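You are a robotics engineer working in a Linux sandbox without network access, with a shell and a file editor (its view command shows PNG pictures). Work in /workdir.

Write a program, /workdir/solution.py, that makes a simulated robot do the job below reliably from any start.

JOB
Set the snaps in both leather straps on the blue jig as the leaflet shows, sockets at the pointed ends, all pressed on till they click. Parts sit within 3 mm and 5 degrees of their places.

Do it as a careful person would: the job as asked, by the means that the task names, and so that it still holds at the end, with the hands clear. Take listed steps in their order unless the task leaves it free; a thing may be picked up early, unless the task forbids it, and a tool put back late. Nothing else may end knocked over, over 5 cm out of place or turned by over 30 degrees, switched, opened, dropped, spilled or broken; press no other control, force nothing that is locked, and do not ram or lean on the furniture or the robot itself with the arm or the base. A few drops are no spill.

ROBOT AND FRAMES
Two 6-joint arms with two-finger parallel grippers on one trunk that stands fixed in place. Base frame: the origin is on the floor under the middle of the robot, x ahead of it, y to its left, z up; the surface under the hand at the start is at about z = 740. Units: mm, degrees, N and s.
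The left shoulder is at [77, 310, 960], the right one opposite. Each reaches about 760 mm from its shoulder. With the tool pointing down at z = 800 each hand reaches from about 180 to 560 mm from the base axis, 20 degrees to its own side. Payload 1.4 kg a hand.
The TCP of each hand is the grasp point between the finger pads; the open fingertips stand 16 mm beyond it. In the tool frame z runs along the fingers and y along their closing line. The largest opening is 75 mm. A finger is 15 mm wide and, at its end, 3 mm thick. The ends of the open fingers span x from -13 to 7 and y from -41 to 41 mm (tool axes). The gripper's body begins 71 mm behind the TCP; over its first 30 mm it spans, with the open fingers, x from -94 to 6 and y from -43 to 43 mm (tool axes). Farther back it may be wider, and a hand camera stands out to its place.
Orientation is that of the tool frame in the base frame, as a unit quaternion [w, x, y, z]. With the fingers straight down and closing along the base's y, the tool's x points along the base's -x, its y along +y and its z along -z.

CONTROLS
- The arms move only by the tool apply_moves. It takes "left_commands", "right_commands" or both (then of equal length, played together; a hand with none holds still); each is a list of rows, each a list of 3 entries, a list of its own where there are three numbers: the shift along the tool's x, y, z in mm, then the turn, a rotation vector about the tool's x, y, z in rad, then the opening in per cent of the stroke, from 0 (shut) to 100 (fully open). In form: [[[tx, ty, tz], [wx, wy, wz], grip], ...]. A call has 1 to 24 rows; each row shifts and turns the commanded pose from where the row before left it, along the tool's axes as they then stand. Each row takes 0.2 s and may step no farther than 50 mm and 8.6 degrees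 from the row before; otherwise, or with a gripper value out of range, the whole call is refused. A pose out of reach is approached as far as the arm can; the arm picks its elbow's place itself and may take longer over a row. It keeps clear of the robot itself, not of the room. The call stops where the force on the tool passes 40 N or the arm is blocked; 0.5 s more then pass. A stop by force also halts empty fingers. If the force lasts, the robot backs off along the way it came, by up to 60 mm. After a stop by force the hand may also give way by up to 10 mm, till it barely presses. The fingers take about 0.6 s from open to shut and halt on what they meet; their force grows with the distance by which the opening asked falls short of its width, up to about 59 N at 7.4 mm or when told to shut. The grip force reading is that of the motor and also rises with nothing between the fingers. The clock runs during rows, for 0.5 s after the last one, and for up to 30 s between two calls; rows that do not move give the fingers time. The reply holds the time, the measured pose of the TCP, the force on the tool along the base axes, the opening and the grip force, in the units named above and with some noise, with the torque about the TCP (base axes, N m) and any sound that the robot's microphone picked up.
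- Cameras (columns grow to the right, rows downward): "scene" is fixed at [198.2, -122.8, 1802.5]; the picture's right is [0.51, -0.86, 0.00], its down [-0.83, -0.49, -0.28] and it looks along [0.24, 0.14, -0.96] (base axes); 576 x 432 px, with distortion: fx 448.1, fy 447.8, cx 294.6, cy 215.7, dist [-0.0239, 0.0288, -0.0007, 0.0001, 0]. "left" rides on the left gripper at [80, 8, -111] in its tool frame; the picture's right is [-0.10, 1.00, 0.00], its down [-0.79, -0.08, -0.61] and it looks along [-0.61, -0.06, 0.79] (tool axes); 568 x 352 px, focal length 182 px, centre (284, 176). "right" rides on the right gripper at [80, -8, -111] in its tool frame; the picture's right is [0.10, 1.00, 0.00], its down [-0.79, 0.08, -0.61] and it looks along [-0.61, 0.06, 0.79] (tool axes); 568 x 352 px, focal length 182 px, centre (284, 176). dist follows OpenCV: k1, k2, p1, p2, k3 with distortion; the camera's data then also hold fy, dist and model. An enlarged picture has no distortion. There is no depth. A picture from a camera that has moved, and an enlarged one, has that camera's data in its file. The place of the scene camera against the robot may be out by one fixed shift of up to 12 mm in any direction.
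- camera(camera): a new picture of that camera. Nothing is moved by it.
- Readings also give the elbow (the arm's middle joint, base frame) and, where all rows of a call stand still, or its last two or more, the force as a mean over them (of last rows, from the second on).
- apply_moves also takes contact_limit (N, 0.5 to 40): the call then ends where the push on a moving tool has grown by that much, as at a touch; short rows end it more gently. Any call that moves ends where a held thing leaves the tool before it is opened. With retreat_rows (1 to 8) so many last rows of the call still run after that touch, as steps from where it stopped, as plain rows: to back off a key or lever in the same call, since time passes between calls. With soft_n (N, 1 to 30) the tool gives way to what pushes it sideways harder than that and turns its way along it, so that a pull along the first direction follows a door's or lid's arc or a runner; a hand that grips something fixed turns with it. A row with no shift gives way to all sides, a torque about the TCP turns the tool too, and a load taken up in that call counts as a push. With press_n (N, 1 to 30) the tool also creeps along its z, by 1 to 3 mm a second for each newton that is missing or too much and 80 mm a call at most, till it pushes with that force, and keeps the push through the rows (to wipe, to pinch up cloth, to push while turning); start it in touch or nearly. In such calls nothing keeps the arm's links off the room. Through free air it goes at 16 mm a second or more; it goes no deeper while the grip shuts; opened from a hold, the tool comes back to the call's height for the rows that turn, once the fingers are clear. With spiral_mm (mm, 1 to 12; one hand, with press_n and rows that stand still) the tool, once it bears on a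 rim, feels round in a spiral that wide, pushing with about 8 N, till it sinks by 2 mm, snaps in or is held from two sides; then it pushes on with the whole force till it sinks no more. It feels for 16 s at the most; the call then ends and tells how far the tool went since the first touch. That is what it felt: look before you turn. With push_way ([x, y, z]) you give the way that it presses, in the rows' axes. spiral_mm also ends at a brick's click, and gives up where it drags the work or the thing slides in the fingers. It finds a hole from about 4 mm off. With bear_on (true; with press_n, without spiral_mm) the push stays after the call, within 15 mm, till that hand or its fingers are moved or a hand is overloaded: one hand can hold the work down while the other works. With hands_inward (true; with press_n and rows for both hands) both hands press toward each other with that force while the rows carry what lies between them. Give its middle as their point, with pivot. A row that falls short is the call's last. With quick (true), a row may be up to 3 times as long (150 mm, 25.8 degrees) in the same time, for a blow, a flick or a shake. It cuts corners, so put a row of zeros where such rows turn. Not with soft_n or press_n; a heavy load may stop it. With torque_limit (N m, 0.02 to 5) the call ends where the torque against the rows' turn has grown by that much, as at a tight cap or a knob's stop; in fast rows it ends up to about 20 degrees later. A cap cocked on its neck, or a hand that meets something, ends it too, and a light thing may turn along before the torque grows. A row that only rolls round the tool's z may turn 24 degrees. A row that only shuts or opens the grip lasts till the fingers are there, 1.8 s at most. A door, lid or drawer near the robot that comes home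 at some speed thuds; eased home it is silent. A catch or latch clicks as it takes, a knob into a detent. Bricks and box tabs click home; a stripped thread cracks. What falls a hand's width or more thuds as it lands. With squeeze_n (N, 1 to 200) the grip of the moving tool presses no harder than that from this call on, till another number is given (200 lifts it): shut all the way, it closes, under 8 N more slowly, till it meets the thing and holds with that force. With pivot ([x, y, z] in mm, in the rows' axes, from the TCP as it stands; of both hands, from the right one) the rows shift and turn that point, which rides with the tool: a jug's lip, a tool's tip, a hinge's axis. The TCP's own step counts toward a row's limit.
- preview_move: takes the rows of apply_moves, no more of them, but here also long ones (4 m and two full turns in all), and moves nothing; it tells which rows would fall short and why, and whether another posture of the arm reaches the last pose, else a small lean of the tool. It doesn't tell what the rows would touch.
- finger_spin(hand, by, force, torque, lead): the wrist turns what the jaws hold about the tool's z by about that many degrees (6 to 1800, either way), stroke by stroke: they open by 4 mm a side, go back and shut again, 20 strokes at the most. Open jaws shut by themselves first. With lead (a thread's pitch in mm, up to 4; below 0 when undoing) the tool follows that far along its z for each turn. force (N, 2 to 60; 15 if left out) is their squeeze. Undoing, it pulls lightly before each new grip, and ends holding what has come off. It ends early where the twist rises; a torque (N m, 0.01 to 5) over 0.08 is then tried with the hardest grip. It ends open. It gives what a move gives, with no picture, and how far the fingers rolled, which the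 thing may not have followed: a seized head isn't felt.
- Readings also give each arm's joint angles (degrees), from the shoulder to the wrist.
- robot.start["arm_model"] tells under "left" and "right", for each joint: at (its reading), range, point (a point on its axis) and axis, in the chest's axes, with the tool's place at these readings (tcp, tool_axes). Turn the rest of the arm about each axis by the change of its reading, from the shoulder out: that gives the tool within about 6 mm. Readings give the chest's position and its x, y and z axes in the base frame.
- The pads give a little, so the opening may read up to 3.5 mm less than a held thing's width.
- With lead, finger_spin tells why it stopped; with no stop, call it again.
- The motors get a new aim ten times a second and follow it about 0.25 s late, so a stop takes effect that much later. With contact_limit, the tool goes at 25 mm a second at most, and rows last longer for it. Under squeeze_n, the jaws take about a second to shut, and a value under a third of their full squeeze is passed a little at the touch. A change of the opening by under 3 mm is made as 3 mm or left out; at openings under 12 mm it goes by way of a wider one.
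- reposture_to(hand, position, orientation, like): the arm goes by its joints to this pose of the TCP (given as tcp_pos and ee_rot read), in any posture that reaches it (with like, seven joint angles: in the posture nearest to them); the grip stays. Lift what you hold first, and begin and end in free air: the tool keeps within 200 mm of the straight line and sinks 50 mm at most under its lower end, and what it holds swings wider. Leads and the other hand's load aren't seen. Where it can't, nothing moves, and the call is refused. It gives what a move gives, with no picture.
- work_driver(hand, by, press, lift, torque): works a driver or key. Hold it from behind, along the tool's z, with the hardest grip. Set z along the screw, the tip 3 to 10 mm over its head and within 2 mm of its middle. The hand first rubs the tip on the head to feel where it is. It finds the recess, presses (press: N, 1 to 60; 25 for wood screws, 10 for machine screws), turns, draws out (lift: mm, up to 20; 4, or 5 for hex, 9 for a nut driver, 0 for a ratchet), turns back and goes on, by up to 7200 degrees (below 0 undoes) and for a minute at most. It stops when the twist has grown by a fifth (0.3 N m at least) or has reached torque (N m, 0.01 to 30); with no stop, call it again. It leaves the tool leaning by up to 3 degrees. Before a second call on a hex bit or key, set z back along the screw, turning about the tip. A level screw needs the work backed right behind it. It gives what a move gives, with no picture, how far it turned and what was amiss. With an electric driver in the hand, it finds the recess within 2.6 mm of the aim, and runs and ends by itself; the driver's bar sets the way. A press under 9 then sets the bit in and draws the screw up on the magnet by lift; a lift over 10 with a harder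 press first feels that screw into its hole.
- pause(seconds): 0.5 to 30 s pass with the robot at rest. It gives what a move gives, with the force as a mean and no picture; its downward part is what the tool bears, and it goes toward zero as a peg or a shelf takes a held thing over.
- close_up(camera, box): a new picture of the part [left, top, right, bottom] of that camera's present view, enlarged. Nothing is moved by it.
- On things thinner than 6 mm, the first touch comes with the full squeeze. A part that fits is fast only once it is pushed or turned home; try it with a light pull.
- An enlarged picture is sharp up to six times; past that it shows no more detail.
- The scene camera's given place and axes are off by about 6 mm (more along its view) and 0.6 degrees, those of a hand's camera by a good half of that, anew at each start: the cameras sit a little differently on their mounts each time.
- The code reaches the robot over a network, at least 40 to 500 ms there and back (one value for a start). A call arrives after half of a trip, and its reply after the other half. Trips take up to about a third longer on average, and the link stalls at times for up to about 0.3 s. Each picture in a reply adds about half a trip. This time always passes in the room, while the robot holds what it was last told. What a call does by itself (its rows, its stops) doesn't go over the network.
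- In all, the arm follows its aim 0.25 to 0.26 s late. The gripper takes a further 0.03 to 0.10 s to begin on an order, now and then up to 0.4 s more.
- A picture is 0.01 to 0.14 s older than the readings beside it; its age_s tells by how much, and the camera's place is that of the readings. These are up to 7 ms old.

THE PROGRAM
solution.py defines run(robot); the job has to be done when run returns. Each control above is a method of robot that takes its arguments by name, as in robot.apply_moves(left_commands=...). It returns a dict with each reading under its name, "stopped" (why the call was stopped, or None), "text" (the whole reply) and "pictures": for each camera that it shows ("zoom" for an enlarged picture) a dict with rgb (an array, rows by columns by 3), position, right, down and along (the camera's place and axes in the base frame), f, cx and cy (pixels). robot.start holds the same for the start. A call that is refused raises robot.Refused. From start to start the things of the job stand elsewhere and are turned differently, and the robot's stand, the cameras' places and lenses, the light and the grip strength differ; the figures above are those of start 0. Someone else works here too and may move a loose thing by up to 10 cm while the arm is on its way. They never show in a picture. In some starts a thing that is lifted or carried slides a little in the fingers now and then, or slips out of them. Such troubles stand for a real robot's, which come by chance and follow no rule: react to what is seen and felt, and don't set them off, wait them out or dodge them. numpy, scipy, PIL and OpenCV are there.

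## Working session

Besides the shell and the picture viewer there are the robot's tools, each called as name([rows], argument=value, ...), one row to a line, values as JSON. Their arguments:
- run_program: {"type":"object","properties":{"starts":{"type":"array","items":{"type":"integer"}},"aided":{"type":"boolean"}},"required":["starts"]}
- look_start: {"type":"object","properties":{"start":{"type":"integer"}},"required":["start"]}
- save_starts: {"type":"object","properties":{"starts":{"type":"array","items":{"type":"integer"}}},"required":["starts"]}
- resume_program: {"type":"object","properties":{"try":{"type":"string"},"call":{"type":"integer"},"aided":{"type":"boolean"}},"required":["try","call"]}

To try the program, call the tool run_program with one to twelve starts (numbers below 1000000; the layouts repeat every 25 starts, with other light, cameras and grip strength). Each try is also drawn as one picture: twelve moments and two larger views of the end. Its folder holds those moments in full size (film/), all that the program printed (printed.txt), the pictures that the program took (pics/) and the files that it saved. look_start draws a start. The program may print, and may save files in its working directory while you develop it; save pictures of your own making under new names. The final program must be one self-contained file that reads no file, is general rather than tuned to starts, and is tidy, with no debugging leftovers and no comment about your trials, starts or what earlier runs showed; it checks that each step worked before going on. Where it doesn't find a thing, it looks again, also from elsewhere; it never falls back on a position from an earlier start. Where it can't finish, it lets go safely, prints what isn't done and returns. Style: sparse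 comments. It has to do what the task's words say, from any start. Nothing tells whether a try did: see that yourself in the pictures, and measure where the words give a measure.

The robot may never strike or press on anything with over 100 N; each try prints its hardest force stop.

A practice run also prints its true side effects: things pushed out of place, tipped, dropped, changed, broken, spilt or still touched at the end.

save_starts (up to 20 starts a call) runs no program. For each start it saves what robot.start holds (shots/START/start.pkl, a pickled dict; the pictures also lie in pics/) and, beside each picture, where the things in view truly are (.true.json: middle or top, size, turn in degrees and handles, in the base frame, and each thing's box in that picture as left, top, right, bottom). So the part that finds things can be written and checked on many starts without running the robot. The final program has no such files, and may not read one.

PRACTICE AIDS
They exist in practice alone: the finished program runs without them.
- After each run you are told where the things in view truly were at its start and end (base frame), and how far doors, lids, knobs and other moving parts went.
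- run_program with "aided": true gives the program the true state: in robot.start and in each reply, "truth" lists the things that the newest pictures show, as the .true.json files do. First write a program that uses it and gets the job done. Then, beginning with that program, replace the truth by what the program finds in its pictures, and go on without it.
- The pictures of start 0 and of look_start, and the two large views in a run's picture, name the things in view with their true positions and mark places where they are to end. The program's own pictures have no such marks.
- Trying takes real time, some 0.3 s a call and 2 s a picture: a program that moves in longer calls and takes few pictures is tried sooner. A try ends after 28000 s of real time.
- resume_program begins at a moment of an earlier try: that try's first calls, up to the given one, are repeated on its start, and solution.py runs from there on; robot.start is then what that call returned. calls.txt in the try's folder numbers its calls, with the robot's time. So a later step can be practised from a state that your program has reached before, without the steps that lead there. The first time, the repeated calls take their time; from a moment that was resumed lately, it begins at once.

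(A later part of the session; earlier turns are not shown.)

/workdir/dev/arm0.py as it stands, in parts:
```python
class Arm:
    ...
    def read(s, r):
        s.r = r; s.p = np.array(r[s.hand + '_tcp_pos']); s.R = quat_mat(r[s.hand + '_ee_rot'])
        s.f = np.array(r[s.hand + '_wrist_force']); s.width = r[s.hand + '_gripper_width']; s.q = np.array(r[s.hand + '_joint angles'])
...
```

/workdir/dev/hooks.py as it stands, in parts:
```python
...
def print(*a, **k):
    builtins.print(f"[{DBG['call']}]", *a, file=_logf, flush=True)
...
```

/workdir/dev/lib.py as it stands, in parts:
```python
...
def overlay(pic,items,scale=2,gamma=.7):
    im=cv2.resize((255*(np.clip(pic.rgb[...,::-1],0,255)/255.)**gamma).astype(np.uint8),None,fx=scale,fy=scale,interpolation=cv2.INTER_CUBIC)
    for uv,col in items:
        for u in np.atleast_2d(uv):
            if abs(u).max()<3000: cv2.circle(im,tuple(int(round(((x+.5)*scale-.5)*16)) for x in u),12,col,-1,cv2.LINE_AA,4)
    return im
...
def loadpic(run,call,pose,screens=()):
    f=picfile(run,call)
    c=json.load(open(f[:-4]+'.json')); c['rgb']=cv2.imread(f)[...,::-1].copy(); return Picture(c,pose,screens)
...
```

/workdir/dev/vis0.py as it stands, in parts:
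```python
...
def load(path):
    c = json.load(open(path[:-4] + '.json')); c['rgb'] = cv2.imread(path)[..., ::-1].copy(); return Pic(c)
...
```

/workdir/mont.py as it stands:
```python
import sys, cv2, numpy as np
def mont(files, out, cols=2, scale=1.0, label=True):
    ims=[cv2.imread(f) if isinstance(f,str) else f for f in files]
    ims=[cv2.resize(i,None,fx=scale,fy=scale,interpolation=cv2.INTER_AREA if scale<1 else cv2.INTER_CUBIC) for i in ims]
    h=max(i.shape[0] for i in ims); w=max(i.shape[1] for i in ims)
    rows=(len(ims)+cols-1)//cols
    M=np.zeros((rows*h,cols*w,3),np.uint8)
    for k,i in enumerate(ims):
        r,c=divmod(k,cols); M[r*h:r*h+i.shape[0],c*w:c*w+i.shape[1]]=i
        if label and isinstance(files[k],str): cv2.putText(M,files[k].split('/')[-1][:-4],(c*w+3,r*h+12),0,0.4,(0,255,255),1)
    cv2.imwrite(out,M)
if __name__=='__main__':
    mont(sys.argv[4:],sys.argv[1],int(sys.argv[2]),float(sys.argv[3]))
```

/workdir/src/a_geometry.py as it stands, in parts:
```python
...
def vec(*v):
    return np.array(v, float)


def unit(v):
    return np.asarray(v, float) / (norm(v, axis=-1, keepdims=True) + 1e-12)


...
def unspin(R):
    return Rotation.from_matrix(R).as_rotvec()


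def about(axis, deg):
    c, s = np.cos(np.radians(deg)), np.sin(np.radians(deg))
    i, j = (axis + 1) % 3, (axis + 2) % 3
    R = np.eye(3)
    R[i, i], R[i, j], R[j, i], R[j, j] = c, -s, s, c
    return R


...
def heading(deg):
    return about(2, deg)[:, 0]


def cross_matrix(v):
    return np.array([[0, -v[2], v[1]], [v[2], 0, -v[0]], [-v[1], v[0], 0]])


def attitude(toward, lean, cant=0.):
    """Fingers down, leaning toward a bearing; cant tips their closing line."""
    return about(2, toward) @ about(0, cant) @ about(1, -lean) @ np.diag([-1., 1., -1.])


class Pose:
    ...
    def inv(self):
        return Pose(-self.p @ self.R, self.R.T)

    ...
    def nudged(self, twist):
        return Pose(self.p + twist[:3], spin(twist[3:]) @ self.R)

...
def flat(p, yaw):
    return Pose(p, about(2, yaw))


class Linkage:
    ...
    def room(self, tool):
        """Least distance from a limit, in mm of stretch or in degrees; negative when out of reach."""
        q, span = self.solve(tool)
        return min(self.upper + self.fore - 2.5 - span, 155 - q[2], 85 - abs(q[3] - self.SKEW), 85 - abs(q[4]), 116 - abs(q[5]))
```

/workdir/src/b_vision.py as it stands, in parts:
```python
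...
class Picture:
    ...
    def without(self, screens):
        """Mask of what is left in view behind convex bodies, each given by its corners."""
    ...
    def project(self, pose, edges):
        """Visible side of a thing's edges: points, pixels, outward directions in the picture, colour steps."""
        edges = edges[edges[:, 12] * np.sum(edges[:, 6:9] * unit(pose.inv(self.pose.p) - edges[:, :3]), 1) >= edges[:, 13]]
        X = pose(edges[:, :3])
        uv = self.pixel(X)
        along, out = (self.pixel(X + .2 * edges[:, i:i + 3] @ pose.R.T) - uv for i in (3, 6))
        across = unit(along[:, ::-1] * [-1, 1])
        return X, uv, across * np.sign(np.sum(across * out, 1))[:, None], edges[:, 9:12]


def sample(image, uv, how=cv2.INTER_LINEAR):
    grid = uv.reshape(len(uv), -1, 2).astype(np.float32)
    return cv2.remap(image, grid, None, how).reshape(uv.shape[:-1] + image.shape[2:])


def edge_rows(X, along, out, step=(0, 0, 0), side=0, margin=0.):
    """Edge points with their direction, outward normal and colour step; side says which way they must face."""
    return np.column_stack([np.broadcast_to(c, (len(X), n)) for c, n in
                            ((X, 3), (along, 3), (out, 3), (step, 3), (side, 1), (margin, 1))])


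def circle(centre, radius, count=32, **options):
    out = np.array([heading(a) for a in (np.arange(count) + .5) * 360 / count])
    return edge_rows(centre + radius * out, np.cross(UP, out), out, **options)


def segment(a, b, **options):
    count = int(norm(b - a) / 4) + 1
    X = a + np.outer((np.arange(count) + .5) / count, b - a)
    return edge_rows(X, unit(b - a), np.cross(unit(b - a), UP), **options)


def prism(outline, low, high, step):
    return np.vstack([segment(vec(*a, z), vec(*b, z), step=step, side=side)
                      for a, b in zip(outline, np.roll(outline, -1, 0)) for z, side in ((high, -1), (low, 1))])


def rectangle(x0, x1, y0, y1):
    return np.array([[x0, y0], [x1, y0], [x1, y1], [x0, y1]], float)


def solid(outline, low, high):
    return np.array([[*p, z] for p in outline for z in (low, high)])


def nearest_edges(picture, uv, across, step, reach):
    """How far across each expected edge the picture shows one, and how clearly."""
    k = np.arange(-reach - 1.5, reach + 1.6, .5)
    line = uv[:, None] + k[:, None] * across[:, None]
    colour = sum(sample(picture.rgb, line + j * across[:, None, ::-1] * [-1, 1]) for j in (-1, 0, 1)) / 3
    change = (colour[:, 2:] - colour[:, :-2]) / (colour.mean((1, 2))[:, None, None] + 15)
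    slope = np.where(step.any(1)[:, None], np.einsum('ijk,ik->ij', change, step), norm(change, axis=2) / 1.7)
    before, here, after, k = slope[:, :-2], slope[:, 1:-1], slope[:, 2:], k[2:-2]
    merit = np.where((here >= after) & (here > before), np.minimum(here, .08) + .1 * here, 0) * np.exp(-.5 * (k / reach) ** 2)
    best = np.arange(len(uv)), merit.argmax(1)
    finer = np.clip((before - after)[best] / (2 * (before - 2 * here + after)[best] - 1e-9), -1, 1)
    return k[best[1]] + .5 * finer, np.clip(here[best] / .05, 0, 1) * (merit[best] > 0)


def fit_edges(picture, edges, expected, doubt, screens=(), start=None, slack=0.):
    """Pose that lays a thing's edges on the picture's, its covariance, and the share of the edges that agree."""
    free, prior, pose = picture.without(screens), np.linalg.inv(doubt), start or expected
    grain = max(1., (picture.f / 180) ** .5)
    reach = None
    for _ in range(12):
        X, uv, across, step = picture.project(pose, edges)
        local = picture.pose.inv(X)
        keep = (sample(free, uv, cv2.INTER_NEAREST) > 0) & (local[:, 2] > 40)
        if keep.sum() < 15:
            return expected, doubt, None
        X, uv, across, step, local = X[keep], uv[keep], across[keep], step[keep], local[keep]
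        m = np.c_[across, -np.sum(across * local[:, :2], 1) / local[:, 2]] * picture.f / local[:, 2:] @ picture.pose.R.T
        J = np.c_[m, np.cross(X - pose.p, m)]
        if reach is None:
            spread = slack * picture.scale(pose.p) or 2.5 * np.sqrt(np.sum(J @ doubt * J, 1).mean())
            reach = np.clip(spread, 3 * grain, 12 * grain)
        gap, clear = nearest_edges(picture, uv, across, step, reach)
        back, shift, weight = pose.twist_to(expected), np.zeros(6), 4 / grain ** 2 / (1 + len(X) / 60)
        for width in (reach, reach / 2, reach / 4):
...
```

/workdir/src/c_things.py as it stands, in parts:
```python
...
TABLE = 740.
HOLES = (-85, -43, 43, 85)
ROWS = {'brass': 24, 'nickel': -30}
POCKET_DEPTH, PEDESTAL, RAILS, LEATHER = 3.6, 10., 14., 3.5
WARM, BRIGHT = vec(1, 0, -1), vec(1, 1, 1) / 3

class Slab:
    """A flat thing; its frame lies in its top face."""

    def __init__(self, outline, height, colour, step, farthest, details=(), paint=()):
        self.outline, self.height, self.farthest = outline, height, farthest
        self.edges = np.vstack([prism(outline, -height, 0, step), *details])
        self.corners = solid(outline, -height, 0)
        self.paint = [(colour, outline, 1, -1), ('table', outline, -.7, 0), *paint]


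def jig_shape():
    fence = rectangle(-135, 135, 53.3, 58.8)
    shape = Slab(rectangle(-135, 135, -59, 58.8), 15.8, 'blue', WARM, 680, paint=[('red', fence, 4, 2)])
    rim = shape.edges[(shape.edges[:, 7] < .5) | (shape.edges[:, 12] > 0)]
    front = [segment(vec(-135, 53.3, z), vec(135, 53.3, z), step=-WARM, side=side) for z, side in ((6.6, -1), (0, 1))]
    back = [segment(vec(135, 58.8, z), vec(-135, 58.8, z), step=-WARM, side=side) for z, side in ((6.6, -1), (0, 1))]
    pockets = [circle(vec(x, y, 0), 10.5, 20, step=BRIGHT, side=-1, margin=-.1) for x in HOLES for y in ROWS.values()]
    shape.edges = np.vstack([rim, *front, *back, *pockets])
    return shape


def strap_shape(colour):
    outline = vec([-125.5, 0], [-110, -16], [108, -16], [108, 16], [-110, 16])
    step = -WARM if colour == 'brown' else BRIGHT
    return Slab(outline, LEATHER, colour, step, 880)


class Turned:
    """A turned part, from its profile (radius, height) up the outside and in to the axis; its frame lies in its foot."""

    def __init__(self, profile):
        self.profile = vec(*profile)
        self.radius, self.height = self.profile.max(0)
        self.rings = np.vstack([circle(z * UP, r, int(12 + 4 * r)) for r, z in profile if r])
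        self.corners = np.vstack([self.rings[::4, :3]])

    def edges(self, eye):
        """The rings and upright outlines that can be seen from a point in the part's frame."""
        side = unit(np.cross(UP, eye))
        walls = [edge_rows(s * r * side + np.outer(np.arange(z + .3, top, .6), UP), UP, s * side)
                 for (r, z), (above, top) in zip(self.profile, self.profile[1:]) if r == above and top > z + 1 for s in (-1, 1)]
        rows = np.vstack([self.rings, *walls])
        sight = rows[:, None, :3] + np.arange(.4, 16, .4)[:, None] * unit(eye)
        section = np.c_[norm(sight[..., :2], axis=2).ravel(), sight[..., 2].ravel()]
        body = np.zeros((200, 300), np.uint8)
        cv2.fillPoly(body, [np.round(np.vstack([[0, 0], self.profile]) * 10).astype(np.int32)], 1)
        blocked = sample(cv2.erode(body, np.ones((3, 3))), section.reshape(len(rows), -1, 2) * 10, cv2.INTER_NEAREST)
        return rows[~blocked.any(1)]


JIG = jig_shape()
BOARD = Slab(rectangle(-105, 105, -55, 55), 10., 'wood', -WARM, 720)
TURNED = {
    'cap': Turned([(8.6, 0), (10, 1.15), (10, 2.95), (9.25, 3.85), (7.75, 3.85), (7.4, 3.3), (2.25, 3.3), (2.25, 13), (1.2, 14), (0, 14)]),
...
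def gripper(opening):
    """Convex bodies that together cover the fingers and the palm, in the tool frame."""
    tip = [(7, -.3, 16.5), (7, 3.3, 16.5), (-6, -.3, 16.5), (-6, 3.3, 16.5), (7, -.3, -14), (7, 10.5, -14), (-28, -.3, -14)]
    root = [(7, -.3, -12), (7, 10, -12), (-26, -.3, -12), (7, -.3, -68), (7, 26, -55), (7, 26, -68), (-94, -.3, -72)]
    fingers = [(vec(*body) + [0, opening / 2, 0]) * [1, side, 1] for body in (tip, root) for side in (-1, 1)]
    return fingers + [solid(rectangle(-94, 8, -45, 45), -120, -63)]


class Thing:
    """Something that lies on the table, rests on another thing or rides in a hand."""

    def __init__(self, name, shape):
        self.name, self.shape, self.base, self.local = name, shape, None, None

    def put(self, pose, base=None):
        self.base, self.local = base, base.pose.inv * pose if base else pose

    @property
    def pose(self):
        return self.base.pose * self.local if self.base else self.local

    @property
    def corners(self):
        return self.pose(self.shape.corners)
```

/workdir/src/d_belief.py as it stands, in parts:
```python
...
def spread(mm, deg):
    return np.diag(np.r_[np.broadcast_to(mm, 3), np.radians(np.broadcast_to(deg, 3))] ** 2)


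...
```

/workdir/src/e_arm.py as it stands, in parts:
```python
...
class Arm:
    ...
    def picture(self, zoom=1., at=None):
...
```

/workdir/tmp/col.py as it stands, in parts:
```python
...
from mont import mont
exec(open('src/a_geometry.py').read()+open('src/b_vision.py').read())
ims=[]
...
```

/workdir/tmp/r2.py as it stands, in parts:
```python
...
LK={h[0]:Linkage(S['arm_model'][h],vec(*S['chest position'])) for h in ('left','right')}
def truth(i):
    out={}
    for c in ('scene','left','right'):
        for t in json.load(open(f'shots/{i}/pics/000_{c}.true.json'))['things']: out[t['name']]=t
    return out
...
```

View /workdir/tmp/a.png

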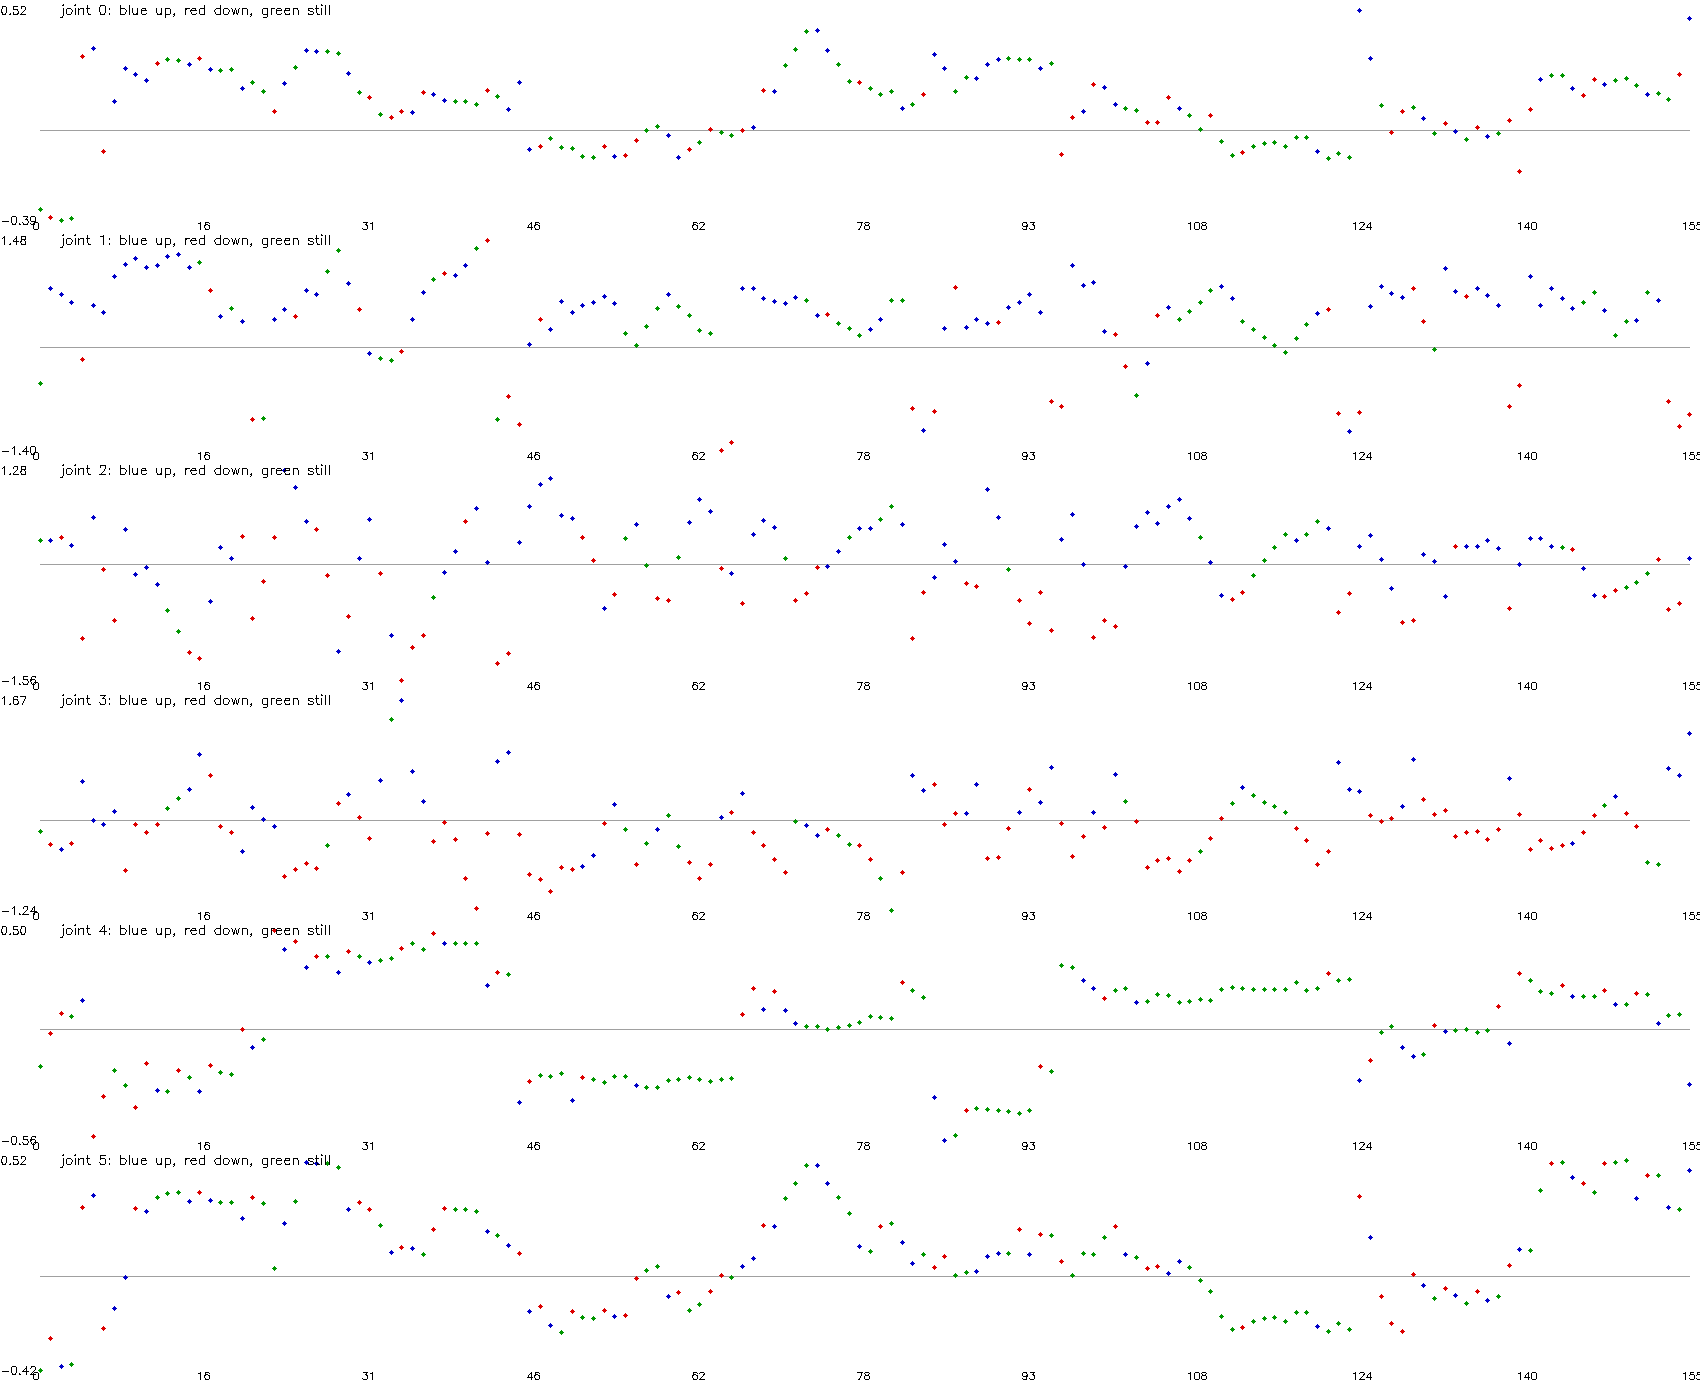

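```bash
cd /workdir && cat > tmp/r3.py <<'E'
exec(open('tmp/r2.py').read().split("if __name__")[0])
def skin(opening):
    pts=[]
    for z,x0,y1 in ((16,-5,3),(8,-11,5),(0,-17,7),(-14,-28,10.5),(-30,-46,16),(-45,-63,22),(-58,-78,26),(-70,-94,26)):
        for x in np.linspace(x0,7,int((7-x0)/12)+2):
            for s in (-1,1):
                pts+= [(x,s*opening/2,z),(x,s*(opening/2+y1*(1 if x>-10 else .6)),z)]
    pts+=[(x,y,-71) for x in np.linspace(-94,6,6) for y in (-43,0,43)]
    pts+=[(x,y,-110) for x in (-135,-94) for y in (-35,35)]+[(x,y,z) for x in (65,100) for y in (-25,25) for z in (-100,-130)]
    return vec(*pts)
def gap(X,boxes):
    d=[X[:,2].min()-TABLE+3]
    for P,lo,hi in boxes:
        Y=P.inv(X); o=np.maximum(np.array(lo)-Y,Y-hi); d.append((norm(np.maximum(o,0),axis=1)+np.minimum(o.max(1),0)).min())
    return d
def grasp(P,o,flip,lean,cant):
    R=attitude(P.yaw+flip,lean,cant); c=np.radians(abs(cant))
    g=32*np.cos(c)+9 if abs(cant)<30 else 24
    y=R[:,1]*np.sign(R[2,1]+1e-6)
    low=min((R@[x,0,16])[2] for x in (-5,7))-y[2]*(g/2+3)
    h=TABLE+max(2.5,9-40*np.sin(c))-low
    u=unit(y*[1,1,0]); corner=P([o,0,-3.5])-16*u
    p=P([o,0,0]); p[2]=h
    p=p-heading(P.yaw)*((R@[0,0,10])@heading(P.yaw))
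    p=p+u*((corner-p)@y+g/2-(4.5 if abs(cant)<30 else 2))/(u@y)
    return Pose(p,R),g
for i in range(20):
    T=truth(i); J=flat((*T['snap jig']['centre'][:2],755.8),T['snap jig']['yaw'])
    P={c:flat((*T[c+' leather strap']['centre'][:2],757.5),T[c+' leather strap']['yaw'])*Pose((9,0,0)) for c in ('brown','black')}
    B=P['brown']
    boxes=[(J,(-135,-59,-16),(135,59,0)),(J,(-135,53,0),(135,59,6.6))]+[(J,(x-3,y-3,0),(x+3,y+3,10.5)) for x in HOLES for y in (24,-30)]
    boxes+=[(B,(x-6,-24.5,-18),(x+6,86,-3.5)) for x in (-68,60)]+[(B,(-68,16,-18),(60,46,-11))]
    boxes+=[(B*Pose((0,90,-17.5),about(0,-25)),(-250,0,0),(250,50,300))]
    for m in ('brass','nickel'):
        th=[t for c in ('scene',) for t in json.load(open(f'shots/{i}/pics/000_{c}.true.json'))['things'] if t['name'].startswith(m)]
        for t in th: boxes.append((Pose(t['centre']),(-25,-25,-30),(25,25,7)))
    print(i,end=' ')
    for col in P:
        bx=boxes+([(P['black'],(-125,-16,-3.5),(108,16,0))] if col=='brown' else [])
        for cants in ((0,8,16),(45,50,55)):
            best=(-99,)
            for o in (-95,-40,-20,0,20,35,88):
                for flip in (0,180):
                    for lean in range(-30,41,10):
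                        for c in cants:
                            G,g=grasp(P[col],o,flip,lean,c*(1 if flip==0 else -1))
                            r,h=max((L.room(G),h) for h,L in LK.items())
                            if r<0: continue
                            d=gap(G(skin(g)),bx)
                            s=min(r/3,min(d[1:]),d[0]+2,7)-abs(o)/100-abs(lean)/50
                            best=max(best,(round(s,1),h,o,flip,lean,c,round(r),round(min(d[1:]))))
            print(col[:2],best,end=' ')
    print()
E
python3 tmp/r3.py | sed 's/np.float64//g'
```

```text
0 br (5.8, 'l', -40, 0, 40, 16, 28, 8) br (7.0, 'r', 0, 180, 0, 45, 31, 9) bl (-99,) bl (5.9, 'r', 88, 180, 10, 45, 27, 7) 
1 br (-99,) br (6.8, 'r', 20, 180, 0, 45, 38, 8) bl (-99,) bl (6.1, 'r', 88, 0, 0, 55, 26, 15) 
2 br (6.2, 'r', 0, 180, 40, 16, 26, 8) br (7.0, 'r', 0, 180, 0, 45, 38, 8) bl (-99,) bl (5.9, 'r', 88, 180, 10, 50, 43, 7) 
3 br (5.5, 'r', 88, 180, 30, 16, 23, 14) br (6.8, 'r', 20, 180, 0, 45, 39, 8) bl (-99,) bl (5.9, 'r', 88, 180, 10, 50, 42, 7) 
4 br (6.4, 'l', 0, 0, 30, 16, 21, 8) br (7.0, 'l', 0, 0, 0, 50, 45, 11) bl (-99,) bl (6.0, 'l', -95, 180, 0, 55, 23, 13) 
5 br (6.0, 'r', 20, 180, 40, 16, 27, 8) br (5.6, 'l', -95, 0, 20, 55, 37, 8) bl (-99,) bl (5.7, 'r', 88, 180, 20, 55, 42, 9) 
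6 br (-99,) br (7.0, 'r', 0, 180, 0, 50, 40, 10) bl (-99,) bl (6.1, 'r', 88, 0, 0, 55, 23, 15) 
7 br (5.9, 'r', 35, 180, 40, 16, 22, 7) br ((6.3), 'l', -40, 0, 10, 45, 44, 7) bl (-99,) bl (5.7, 'r', 88, 180, 20, 55, 42, 9) 
8 br (5.5, 'r', 88, 180, 30, 16, 23, 14) br (7.0, 'r', 0, 180, 0, 55, 48, 11) bl (-99,) bl (5.9, 'r', 88, 180, 10, 50, 42, 7) 
9 br ((5.5), 'l', -40, 0, 40, 16, 20, 8) br (6.0, 'l', -95, 180, 0, 45, 22, 9) bl (-99,) bl (6.0, 'l', -95, 180, 0, 55, 23, 15) 
10 br (6.4, 'r', 0, 180, 30, 16, 25, 8) br ((6.0), 'r', 88, 0, 0, 50, 21, 7) bl (-99,) bl (6.1, 'r', 88, 0, 0, 55, 22, 15) 
11 br (6.2, 'r', 0, 180, 40, 16, 24, 8) br (7.0, 'r', 0, 180, 0, 50, 51, 11) bl (-99,) bl (5.9, 'r', 88, 180, 10, 50, 39, 7) 
12 br (7.0, 'r', 0, 180, 0, 16, 31, 8) br (7.0, 'r', 0, 180, 0, 50, 48, 7) bl (5.7, 'r', 88, 180, 20, 16, 21, 8) bl (6.1, 'r', 88, 0, 0, 55, 22, 15) 
13 br (6.4, 'r', 0, 180, 30, 16, 22, 8) br (7.0, 'r', 0, 180, 0, 50, 48, 11) bl (-99,) bl (5.9, 'r', 88, 180, 10, 50, 37, 7) 
14 br ((5.8), 'l', -20, 0, 40, 16, 21, 8) br (7.0, 'l', 0, 0, 0, 50, 47, 11) bl (-99,) bl ((5.9), 'l', -95, 180, 0, 55, 21, 15) 
15 br (6.8, 'r', 0, 180, 10, 16, 26, 8) br (7.0, 'r', 0, 180, 0, 55, 46, 7) bl ((-0.2), 'r', 88, 180, 30, 16, 4, 9) bl ((6.1), 'r', 88, 0, 0, 55, 21, 15) 
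16 br (-99,) br (6.6, 'l', 0, 0, 20, 45, 28, 7) bl (-99,) bl (5.7, 'r', 88, 180, 20, 55, 34, 9) 
17 br (6.0, 'r', 20, 180, 40, 16, 22, 8) br (7.0, 'l', 0, 0, 0, 50, 42, 10) bl ((-0.9), 'r', 88, 0, -30, 16, 2, 9) bl (6.0, 'l', -95, 180, 0, 55, 25, 14) 
18 br ((5.1), 'l', -95, 0, 30, 16, 24, 7) br (7.0, 'r', 0, 180, 0, 45, 40, 9) bl (-99,) bl (6.1, 'r', 88, 0, 0, 55, 26, 15) 
19 br (-99,) br (7.0, 'r', 0, 180, 0, 55, 42, 13) bl (-99,) bl (6.1, 'r', 88, 0, 0, 55, 23, 16) 
```

```bash
cd /workdir && python3 - <<'E'
s=open('tmp/r3.py').read()
s=s.replace("for z,x0,y1 in ((16,-5,3),(8,-11,5),(0,-17,7),(-14,-28,10.5),(-30,-46,16),(-45,-63,22),(-58,-78,26),(-70,-94,26)):","""tab=vec((16,-5,3),(8,-11,5),(0,-17,7),(-14,-28,10.5),(-30,-46,16),(-45,-63,22),(-58,-78,26),(-70,-94,26))[::-1]
    for z in np.arange(16,-71,-4.):
        x0,y1=np.interp(z,tab[:,0],tab[:,1]),np.interp(z,tab[:,0],tab[:,2])""")
s=s.replace("(1 if x>-10 else .6)","1").replace("for cants in ((0,8,16),(45,50,55)):","for cants in ((45,),(50,),(55,),):").replace("range(-30,41,10)","range(-20,31,10)").replace("(round(s,1),h,o,flip,lean,c,","(round(float(s),1),h,o,flip,lean,")
open('tmp/r3.py','w').write(s)
E
python3 tmp/r3.py | sed 's/np.float64//g; s/, /,/g'
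```

```text
0 br (6.6,'r',20,180,10,44,7) br (5.9,'r',88,180,10,38,8) br (5.9,'r',88,180,10,37,7) bl (5.9,'r',88,0,-10,21,14) bl (5.9,'r',88,0,-10,21,14) bl (5.9,'r',88,0,-10,22,14) 
1 br (6.5,'r',35,180,10,34,8) br (6.1,'r',88,0,0,26,15) br (6.1,'r',88,0,0,26,15) bl (2.1,'r',88,180,20,10,9) bl (5.9,'r',88,0,10,23,11) bl (6.1,'r',88,0,0,26,15) 
2 br (7.0,'l',0,0,0,41,17) br (7.0,'l',0,0,0,52,19) br (7.0,'l',0,0,0,52,20) bl (5.7,'r',88,180,20,42,9) bl (5.7,'r',88,180,20,40,8) bl (5.5,'r',88,180,30,37,12) 
3 br (6.7,'r',35,180,0,49,7) br (6.5,'r',35,180,10,47,7) br (5.9,'r',88,180,10,42,7) bl (5.7,'r',88,180,20,41,9) bl (5.7,'r',88,180,20,39,8) bl (5.5,'r',88,180,30,37,12) 
4 br (7.0,'l',0,0,0,46,11) br (7.0,'l',0,0,0,45,7) br (6.0,'l',-40,0,30,34,7) bl (6.0,'l',-95,180,0,22,13) bl (6.0,'l',-95,180,0,22,13) bl (6.0,'l',-95,180,0,23,13) 
5 br (5.6,'l',-95,0,20,39,7) br (5.1,'l',-95,180,-10,19,10) br (5.4,'l',-95,180,-10,20,9) bl (5.7,'r',88,180,20,45,9) bl (5.7,'r',88,180,20,43,8) bl (5.6,'l',-95,180,-10,20,14) 
6 br (7.0,'r',0,180,0,27,10) br (6.8,'r',20,180,0,41,7) br (6.2,'r',35,180,20,35,7) bl (3.8,'r',88,180,20,15,10) bl (6.1,'r',88,0,0,23,15) bl (6.1,'r',88,0,0,23,15) 
7 br (5.8,'l',-95,0,10,40,7) br (2.1,'l',-95,180,0,17,3) br (-1.8,'r',20,180,30,46,-1) bl (5.7,'r',88,180,20,45,9) bl (5.7,'r',88,180,20,44,8) bl (5.5,'r',88,180,30,40,11) 
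8 br (7.0,'r',0,180,0,27,13) br (7.0,'r',0,180,0,39,12) br (7.0,'r',0,180,0,48,11) bl (5.7,'r',88,180,20,41,9) bl (5.7,'r',88,180,20,39,8) bl (5.5,'r',88,180,30,37,12) 
9 br (5.8,'l',-95,0,10,35,7) br (3.4,'l',-95,0,30,29,5) br (-1.4,'l',-95,0,30,29,0) bl (6.0,'l',-95,180,0,23,15) bl (6.0,'l',-95,180,0,23,15) bl (6.0,'l',-95,180,0,23,15) 
10 br (6.0,'r',-95,180,0,30,12) br (6.0,'r',88,0,0,21,7) br (6.0,'r',-95,180,0,51,11) bl (6.1,'r',88,0,0,21,15) bl (6.1,'r',88,0,0,21,15) bl (6.1,'r',88,0,0,22,15) 
11 br (7.0,'r',0,180,0,52,16) br (7.0,'r',0,180,0,51,11) br (6.8,'r',0,180,-10,45,7) bl (5.7,'r',88,180,20,38,9) bl (5.7,'r',88,180,20,37,8) bl (5.7,'r',88,0,-20,21,14) 
12 br (7.0,'r',0,180,0,49,11) br (7.0,'r',0,180,0,48,7) br (3.7,'r',-20,180,0,47,4) bl (6.1,'r',88,0,0,21,15) bl (6.1,'r',88,0,0,21,15) bl (6.1,'r',88,0,0,22,15) 
13 br (7.0,'r',0,180,0,50,8) br (6.8,'r',20,180,0,47,7) br (6.8,'l',0,0,10,42,7) bl (5.7,'r',88,180,20,36,9) bl (5.7,'r',88,180,20,35,8) bl (5.5,'l',-95,0,30,41,10) 
14 br (7.0,'l',0,0,0,49,15) br (7.0,'l',0,0,0,47,10) br (6.6,'l',0,0,20,40,9) bl (5.8,'l',-95,180,-10,22,14) bl (5.8,'l',-95,180,-10,22,14) bl (5.9,'l',-95,180,0,21,15) 
15 br (7.0,'r',0,180,0,49,17) br (7.0,'r',0,180,0,48,15) br (7.0,'r',0,180,0,46,7) bl (5.9,'r',88,0,-10,23,14) bl (5.9,'r',88,0,0,20,15) bl (6.1,'r',88,0,0,21,15) 
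16 br (5.8,'l',-95,0,10,43,7) br (5.7,'l',-95,0,10,42,7) br (5.6,'l',-95,0,20,39,9) bl (4.6,'r',88,180,30,18,13) bl (5.7,'r',88,180,20,24,8) bl (5.5,'r',88,180,30,36,12) 
17 br (7.0,'l',0,0,0,43,9) br (6.8,'l',0,0,10,39,8) br (6.6,'l',0,180,-20,22,7) bl (6.0,'l',-95,180,0,25,14) bl (6.0,'l',-95,180,0,25,14) bl (6.0,'l',-95,180,0,25,14) 
18 br (6.8,'r',0,0,-10,22,7) br (6.1,'r',88,0,0,26,8) br (3.1,'r',88,180,30,25,5) bl (6.1,'r',88,0,0,26,15) bl (6.1,'r',88,0,0,26,15) bl (6.1,'r',88,0,0,26,15) 
19 br (7.0,'r',0,180,0,44,13) br (7.0,'r',0,180,0,43,8) br (6.8,'r',0,180,10,39,9) bl (6.1,'r',88,0,0,22,16) bl (6.1,'r',88,0,0,22,16) bl (6.1,'r',88,0,0,23,16) 
```

```bash
cd /workdir && python3 - <<'E'
import re
s=open('src/b_vision.py').read()
s=s.replace('''        """Visible side of a thing's edges: points, pixels, outward directions in the picture, colour steps."""
        edges = edges[edges[:, 12] * np.sum(edges[:, 6:9] * unit(pose.inv(self.pose.p) - edges[:, :3]), 1) >= edges[:, 13]]''',
'''        """Visible side of a thing's edges: points, pixels, outward directions in the picture, looks."""
        edges = edges[edges[:, 13] * np.sum(edges[:, 6:9] * unit(pose.inv(self.pose.p) - edges[:, :3]), 1) >= edges[:, 14]]''')
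s=s.replace("np.sign(np.sum(across * out, 1))[:, None], edges[:, 9:12]","np.sign(np.sum(across * out, 1))[:, None], edges[:, 9:13]")
s=s.replace('''def edge_rows(X, along, out, step=(0, 0, 0), side=0, margin=0.):
    """Edge points with their direction, outward normal and colour step; side says which way they must face."""
    return np.column_stack([np.broadcast_to(c, (len(X), n)) for c, n in
                            ((X, 3), (along, 3), (out, 3), (step, 3), (side, 1), (margin, 1))])''',
'''def edge_rows(X, along, out, step=(0, 0, 0), thread=False, side=0, margin=0.):
    """Points of an edge or a thread with direction, outward normal and colour step; side says which way they must face."""
    return np.column_stack([np.broadcast_to(c, (len(X), n)) for c, n in
                            ((X, 3), (along, 3), (out, 3), (step, 3), (thread, 1), (side, 1), (margin, 1))])''')
s=s.replace('''def prism(outline, low, high, step):
    return np.vstack([segment(vec(*a, z), vec(*b, z), step=step, side=side)
                      for a, b in zip(outline, np.roll(outline, -1, 0)) for z, side in ((high, -1), (low, 1))])
''','''def polygon(outline, z, **options):
    return np.vstack([segment(vec(*a, z), vec(*b, z), **options) for a, b in zip(outline, np.roll(outline, -1, 0))])
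''')
old=s[s.index("def nearest_edges"):s.index("def fit_edges")]
new='''def nearest_edges(picture, uv, across, looks, reach):
    """How far across each expected edge the picture shows one, and how clearly."""
    k = np.arange(-reach - 2.5, reach + 2.6, .5)
    line = uv[:, None] + k[:, None] * across[:, None]
    level = np.log(sum(sample(picture.rgb, line + j * across[:, None, ::-1] * [-1, 1]) for j in (-1, 0, 1)) / 3 + 25)
    step, thread = looks[:, :3], looks[:, 3:, None] > 0
    change = np.where(thread, level[:, 3:-3] - (level[:, :-6] + level[:, 6:]) / 2, level[:, 4:-2] - level[:, 2:-4])
    slope = np.where(step.any(1)[:, None], np.einsum('ijk,ik->ij', change, step), norm(change, axis=2) / 1.7)
    before, here, after, k = slope[:, :-2], slope[:, 1:-1], slope[:, 2:], k[4:-4]
    merit = np.where((here >= after) & (here > before), np.minimum(here, .07) + .1 * here, 0) * np.exp(-.5 * (k / reach) ** 2)
    best = np.arange(len(uv)), merit.argmax(1)
    finer = np.clip((before - after)[best] / (2 * (before - 2 * here + after)[best] - 1e-9), -1, 1)
    return k[best[1]] + .5 * finer, np.clip(here[best] / .045, 0, 1) * (merit[best] > 0)


'''
s=s.replace(old,new)
s=s.replace("X, uv, across, step = picture.project(pose, edges)","X, uv, across, looks = picture.project(pose, edges)")
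s=s.replace("X, uv, across, step, local = X[keep], uv[keep], across[keep], step[keep], local[keep]","X, uv, across, looks, local = X[keep], uv[keep], across[keep], looks[keep], local[keep]")
s=s.replace("nearest_edges(picture, uv, across, step, reach)\n        back","nearest_edges(picture, uv, across, looks, reach)\n        back")
open('src/b_vision.py','w').write(s)

s=open('src/c_things.py').read()
old=s[s.index("class Slab"):s.index("class Turned")]
new='''class Slab:
    """A flat thing; its frame lies in its top face. Its blocks are boxes that the hands keep clear of."""

    def __init__(self, name, outline, height, colour, step, farthest):
        self.name, self.outline, self.height, self.farthest = name, outline, height, farthest
        self.edges = np.vstack([polygon(outline, 0, step=step, side=-1), polygon(outline, -height, step=step, side=1)])
        if height > 5:
            self.edges = np.vstack([self.edges, polygon(outline, 0, step=-BRIGHT, side=1, margin=.25)])
        self.corners = solid(outline, -height, 0)
        self.blocks = [(self.corners.min(0), self.corners.max(0))]
        self.paint = [(colour, outline, 1, -1), ('table', outline, -.7, 0)]


def jig_shape():
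    shape = Slab('jig', rectangle(-135, 135, -59, 58.8), 15.8, 'blue', WARM, 680)
    rim = shape.edges[(shape.edges[:, 7] < .5) | (shape.edges[:, 2] < 0)]
    fence = [segment(vec(-135 * way, y, z), vec(135 * way, y, z), step=-WARM, side=side)
             for way, y in ((1, 53.3), (-1, 58.8)) for z, side in ((6.6, -1), (0, 1))]
    pockets = [circle(vec(x, y, 0), 10.5, 20, step=BRIGHT, side=-1, margin=-.1) for x in HOLES for y in ROWS.values()]
    shape.edges = np.vstack([rim, *fence, *pockets])
    shape.paint.append(('red', rectangle(-135, 135, 53.3, 58.8), 4, 2))
    shape.blocks += [((-135, 53, 0), (135, 59, 6.6))] + [((-88, y - 3, 0), (88, y + 3, 11)) for y in ROWS.values()]
    return shape


def board_shape():
    shape = Slab('board', rectangle(-105, 105, -55, 55), 10., 'wood', -WARM, 720)
    shape.blocks.append(((-86, -37, 0), (86, 37, 24)))
    return shape


def strap_shape(colour):
    outline = vec([-125.5, -3], [-110, -16], [108, -16], [108, 16], [-110, 16], [-125.5, 3])
    shape = Slab(colour + ' strap', outline, LEATHER, colour, -WARM if colour == 'brown' else BRIGHT, 880)
    seams = [segment(vec(-100, y, 0), vec(100, y, 0), step=BRIGHT, thread=True) for y in (-13.2, 13.2)]
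    holes = [circle(vec(x, 0, 0), 2.9, 12) for x in HOLES]
    ends = shape.edges[abs(shape.edges[:, 7]) < .95]
    shape.edges = np.vstack([shape.edges if colour == 'brown' else ends, *seams, *holes])
    return shape


'''
s=s.replace(old,new)
s=s.replace("BOARD = Slab(rectangle(-105, 105, -55, 55), 10., 'wood', -WARM, 720)\n","""BOARD = board_shape()
STRAPS = {'brass': strap_shape('brown'), 'nickel': strap_shape('black')}
# The rails, their crossbar and the leaflet's stand, from the brown strap as it lies on them.
RACK = [((-74, -24.5, -18), (-62, 86, -3.5)), ((54, -24.5, -18), (66, 86, -3.5)), ((-68, 16, -18), (60, 46, -11)),
        ((-300, 90, -18), (300, 300, 40)), ((-300, 110, 40), (300, 300, 300))]
""")
s=s.replace('''class Thing:''','''def skin(opening):
    """Points all over the hand, with its camera and its motor, in the tool frame."""
    z = np.arange(-70, 17, 4.3)
    back = np.interp(z, (-70, -14, 16), (-94, -28, -5))
    thick = np.interp(z, (-58, -14, 16), (26, 10.5, 3))
    fingers = [(x, side * (opening / 2 + t), z) for z, b, t in zip(z, back, thick)
               for x in np.linspace(b, 7, int((7 - b) / 14) + 2) for side in (-1, 1)]
    palm = [(x, y, -71) for x in np.linspace(-94, 6, 8) for y in (-43, -20, 0, 20, 43)]
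    return np.vstack([fingers, palm, solid(rectangle(-135, -94, -35, 35), -190, -110), solid(rectangle(65, 100, -25, 25), -130, -100)])


def clearance(X, obstacles):
    """Least distance of points from boxes, each given by a frame and two corners; negative inside one."""
    least = np.inf
    for frame, low, high in obstacles:
        Y = frame.inv(X)
        beyond = np.maximum(low - Y, Y - high)
        least = min(least, (norm(np.maximum(beyond, 0), axis=1) + np.minimum(beyond.max(1), 0)).min())
    return least


class Thing:''')
open('src/c_things.py','w').write(s)
E
cat > tmp/v4.py <<'E'
exec(open('dev/lib.py').read())
# refit logged views with the new edge model, from perturbed starts
rng=np.random.default_rng(0)
for run in sys.argv[1:]:
  D=pickle.load(open(run+'/log.pkl','rb'))
  for v in D['views']:
    if not v['seek']: continue
    pic=loadpic(run,v['call'],Pose(*v['mount']),gripper(v['w'])); B=Pose(*v['rel']); sh=JIG if v['thing']==0 else BOARD
    out=[]
    for k in range(5):
        T=Pose().nudged(np.r_[rng.normal(0,2,3),rng.normal(0,.008,3)])
        carry=np.eye(6); carry[:3,3:]=-cross_matrix(B.p)
        F,_,q=fit_edges(pic,sh.edges,T*B,carry@spread(3,.7)@carry.T)
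        d=(B*F.inv); out.append(np.r_[d.p,np.degrees(unspin(d.R)),q])
    out=np.array(out)
    if abs(out[:,:3].mean(0)).max()>.7 or out[:,:3].std(0).max()>.4 or out[:,6].min()<.7: print(v['call'],v['hand'][0],v['thing'],out.mean(0),out[:,:3].std(0))
E
python3 tmp/v4.py runs/011_start2 runs/011_start9
```

```text
17 r 2 [-5.92  1.56  4.15  0.3   0.9  -0.09  0.67] [0.94 1.01 0.5 ]
19 r 2 [-0.99  0.71  1.02  0.25  0.34 -0.06  0.99] [0.23 0.19 0.05]
23 l 1 [-0.66 -0.08  1.02 -0.05  0.23  0.14  0.99] [0.22 0.28 0.04]
51 l 0 [-0.16 -0.13  0.25 -0.19  0.26  0.04  0.75] [0.09 0.12 0.1 ]
59 l 0 [-0.1  -0.01  0.15 -0.05  0.16  0.05  0.66] [0.03 0.04 0.07]
71 l 0 [-0.09 -0.04  0.13 -0.1   0.17  0.03  0.67] [0.03 0.04 0.06]
209 l 0 [-0.76 -0.06  0.39 -0.25  0.42  0.04  0.82] [0.11 0.07 0.05]
235 r 2 [-0.34 -0.34 -0.02 -0.04  0.33 -0.04  0.95] [0.07 0.34 0.45]
239 r 2 [ 0.07 -0.75 -0.9  -0.29  0.36 -0.18  0.84] [0.06 0.34 0.62]
253 r 2 [ 0.31 -0.5  -0.72 -0.16  0.23 -0.18  0.84] [0.11 0.17 0.38]
264 r 0 [ 0.02 -0.3  -0.13 -0.26 -0.35  0.19  0.66] [0.01 0.05 0.04]
271 r 0 [-0.05 -0.33 -0.09 -0.47 -0.42  0.19  0.56] [0.01 0.02 0.01]
277 r 0 [-0.02 -0.37 -0.12 -0.52 -0.45  0.23  0.59] [0.01 0.03 0.02]
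281 r 0 [ 0.04 -0.26 -0.08 -0.32 -0.25  0.14  0.6 ] [0.01 0.03 0.02]
285 r 2 [-6.38  3.35  3.8   0.9   1.43 -0.18  0.95] [0.08 0.2  0.16]
17 r 2 [-1.89 -1.08  2.56 -0.03  0.11 -0.11  0.9 ] [0.4  0.96 1.27]
19 r 2 [-3.    1.47  2.28  0.45  0.82  0.08  0.85] [0.17 0.4  0.06]
23 l 1 [-0.36 -0.18  0.88 -0.11  0.13  0.1   0.99] [0.17 0.29 0.04]
52 l 0 [-0.12 -0.09  0.05  0.   -0.06 -0.02  0.7 ] [0.05 0.02 0.04]
95 l 0 [ 0.01 -0.03 -0.03 -0.04 -0.1  -0.01  0.7 ] [0.08 0.05 0.04]
100 l 0 [-0.07  0.09  0.03  0.03 -0.05 -0.04  0.63] [0.06 0.05 0.09]
108 l 0 [-0.07  0.04 -0.01  0.01 -0.04 -0.06  0.61] [0.02 0.03 0.05]
120 l 0 [-0.12  0.14  0.03  0.06  0.03 -0.04  0.64] [0.03 0.01 0.01]
124 l 0 [-0.15  0.14  0.07  0.07  0.11 -0.08  0.63] [0.06 0.02 0.02]
145 l 0 [-0.44 -0.22  0.55 -0.08  0.21 -0.07  0.58] [0.06 0.06 0.05]
150 l 0 [-0.57 -0.45  0.85  0.08  0.12  0.07  0.33] [0.1  0.06 0.07]
153 l 0 [-0.8  -0.68  1.34  0.27  0.07  0.17  0.43] [0.02 0.06 0.03]
158 l 0 [-0.91 -0.47  1.32  0.35  0.15  0.15  0.43] [0.05 0.07 0.06]
162 l 0 [-1.14 -0.88  1.56  0.13  0.16  0.24  0.37] [0.1  0.04 0.32]
166 l 1 [-0.09  0.47  0.71  0.02 -0.19  0.02  0.93] [0.13 0.22 0.48]
170 l 1 [-0.33  0.51  0.56  0.02 -0.05  0.01  0.93] [0.03 0.19 0.43]
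183 l 0 [-0.26 -0.03  0.39 -0.08  0.16 -0.06  0.58] [0.09 0.06 0.11]
188 l 0 [-0.11 -0.06  0.33  0.16  0.18  0.01  0.35] [0.03 0.03 0.02]
192 l 0 [-1.49  0.14  2.21  0.45  0.23 -0.06  0.57] [0.02 0.02 0.02]
204 l 0 [-0.72 -0.22  1.48  0.48  0.2   0.11  0.51] [0.01 0.02 0.02]
208 l 0 [-0.18 -0.02  0.59  0.27  0.19  0.02  0.38] [0.04 0.03 0.02]
213 r 2 [-8.57  1.05  4.94  0.1   2.19 -0.19  0.94] [0.07 0.4  0.56]
```

```bash
cd /workdir && cat >> dev/lib.py <<'E'
def residuals(pic,pose,edges,screens=(),scale=3,gamma=.7,reach=3):
    X,uv,ac,st=pic.project(pose,edges); k=sample(pic.without(screens),uv,0)>0; uv,ac,st=uv[k],ac[k],st[k]
    gap,cl=nearest_edges(pic,uv,ac,st,reach); ok=(abs(gap)<.8)&(cl>.4)
    im=overlay(pic,[(uv[ok],(0,255,0)),(uv[~ok&(cl>.4)],(0,0,255)),(uv[cl<=.4],(255,0,255))],scale,gamma)
    for u,g,a,c in zip(uv,gap,ac,cl):
        if c>.4: cv2.line(im,tuple(((u+.5)*scale-.5).round().astype(int).tolist()),tuple(((u+g*a*3+.5)*scale-.5).round().astype(int).tolist()),(0,255,255),1)
    return im
E
cat > tmp/e5.py <<'E'
exec(open('dev/lib.py').read())
ims=[]
for a in sys.argv[1:]:
    run,c=a.split(':'); c=int(c); D=pickle.load(open(run+'/log.pkl','rb'))
    v=[v for v in D['views'] if v['call']==c][0]
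    pic=loadpic(run,c,Pose(*v['mount']),gripper(v['w'])); B=Pose(*v['rel']); sh=JIG if v['thing'] in (0,'jig') else BOARD
    B,_,q=fit_edges(pic,sh.edges,B,spread(4,2)); print(q)
    ims.append(residuals(pic,B,sh.edges)[:640])
cv2.imwrite('tmp/a.png',np.vstack(ims))
E
python3 tmp/e5.py runs/011_start9:153 runs/011_start2:271
```

```text
0.4220409128936742
0.6154127522079887
```

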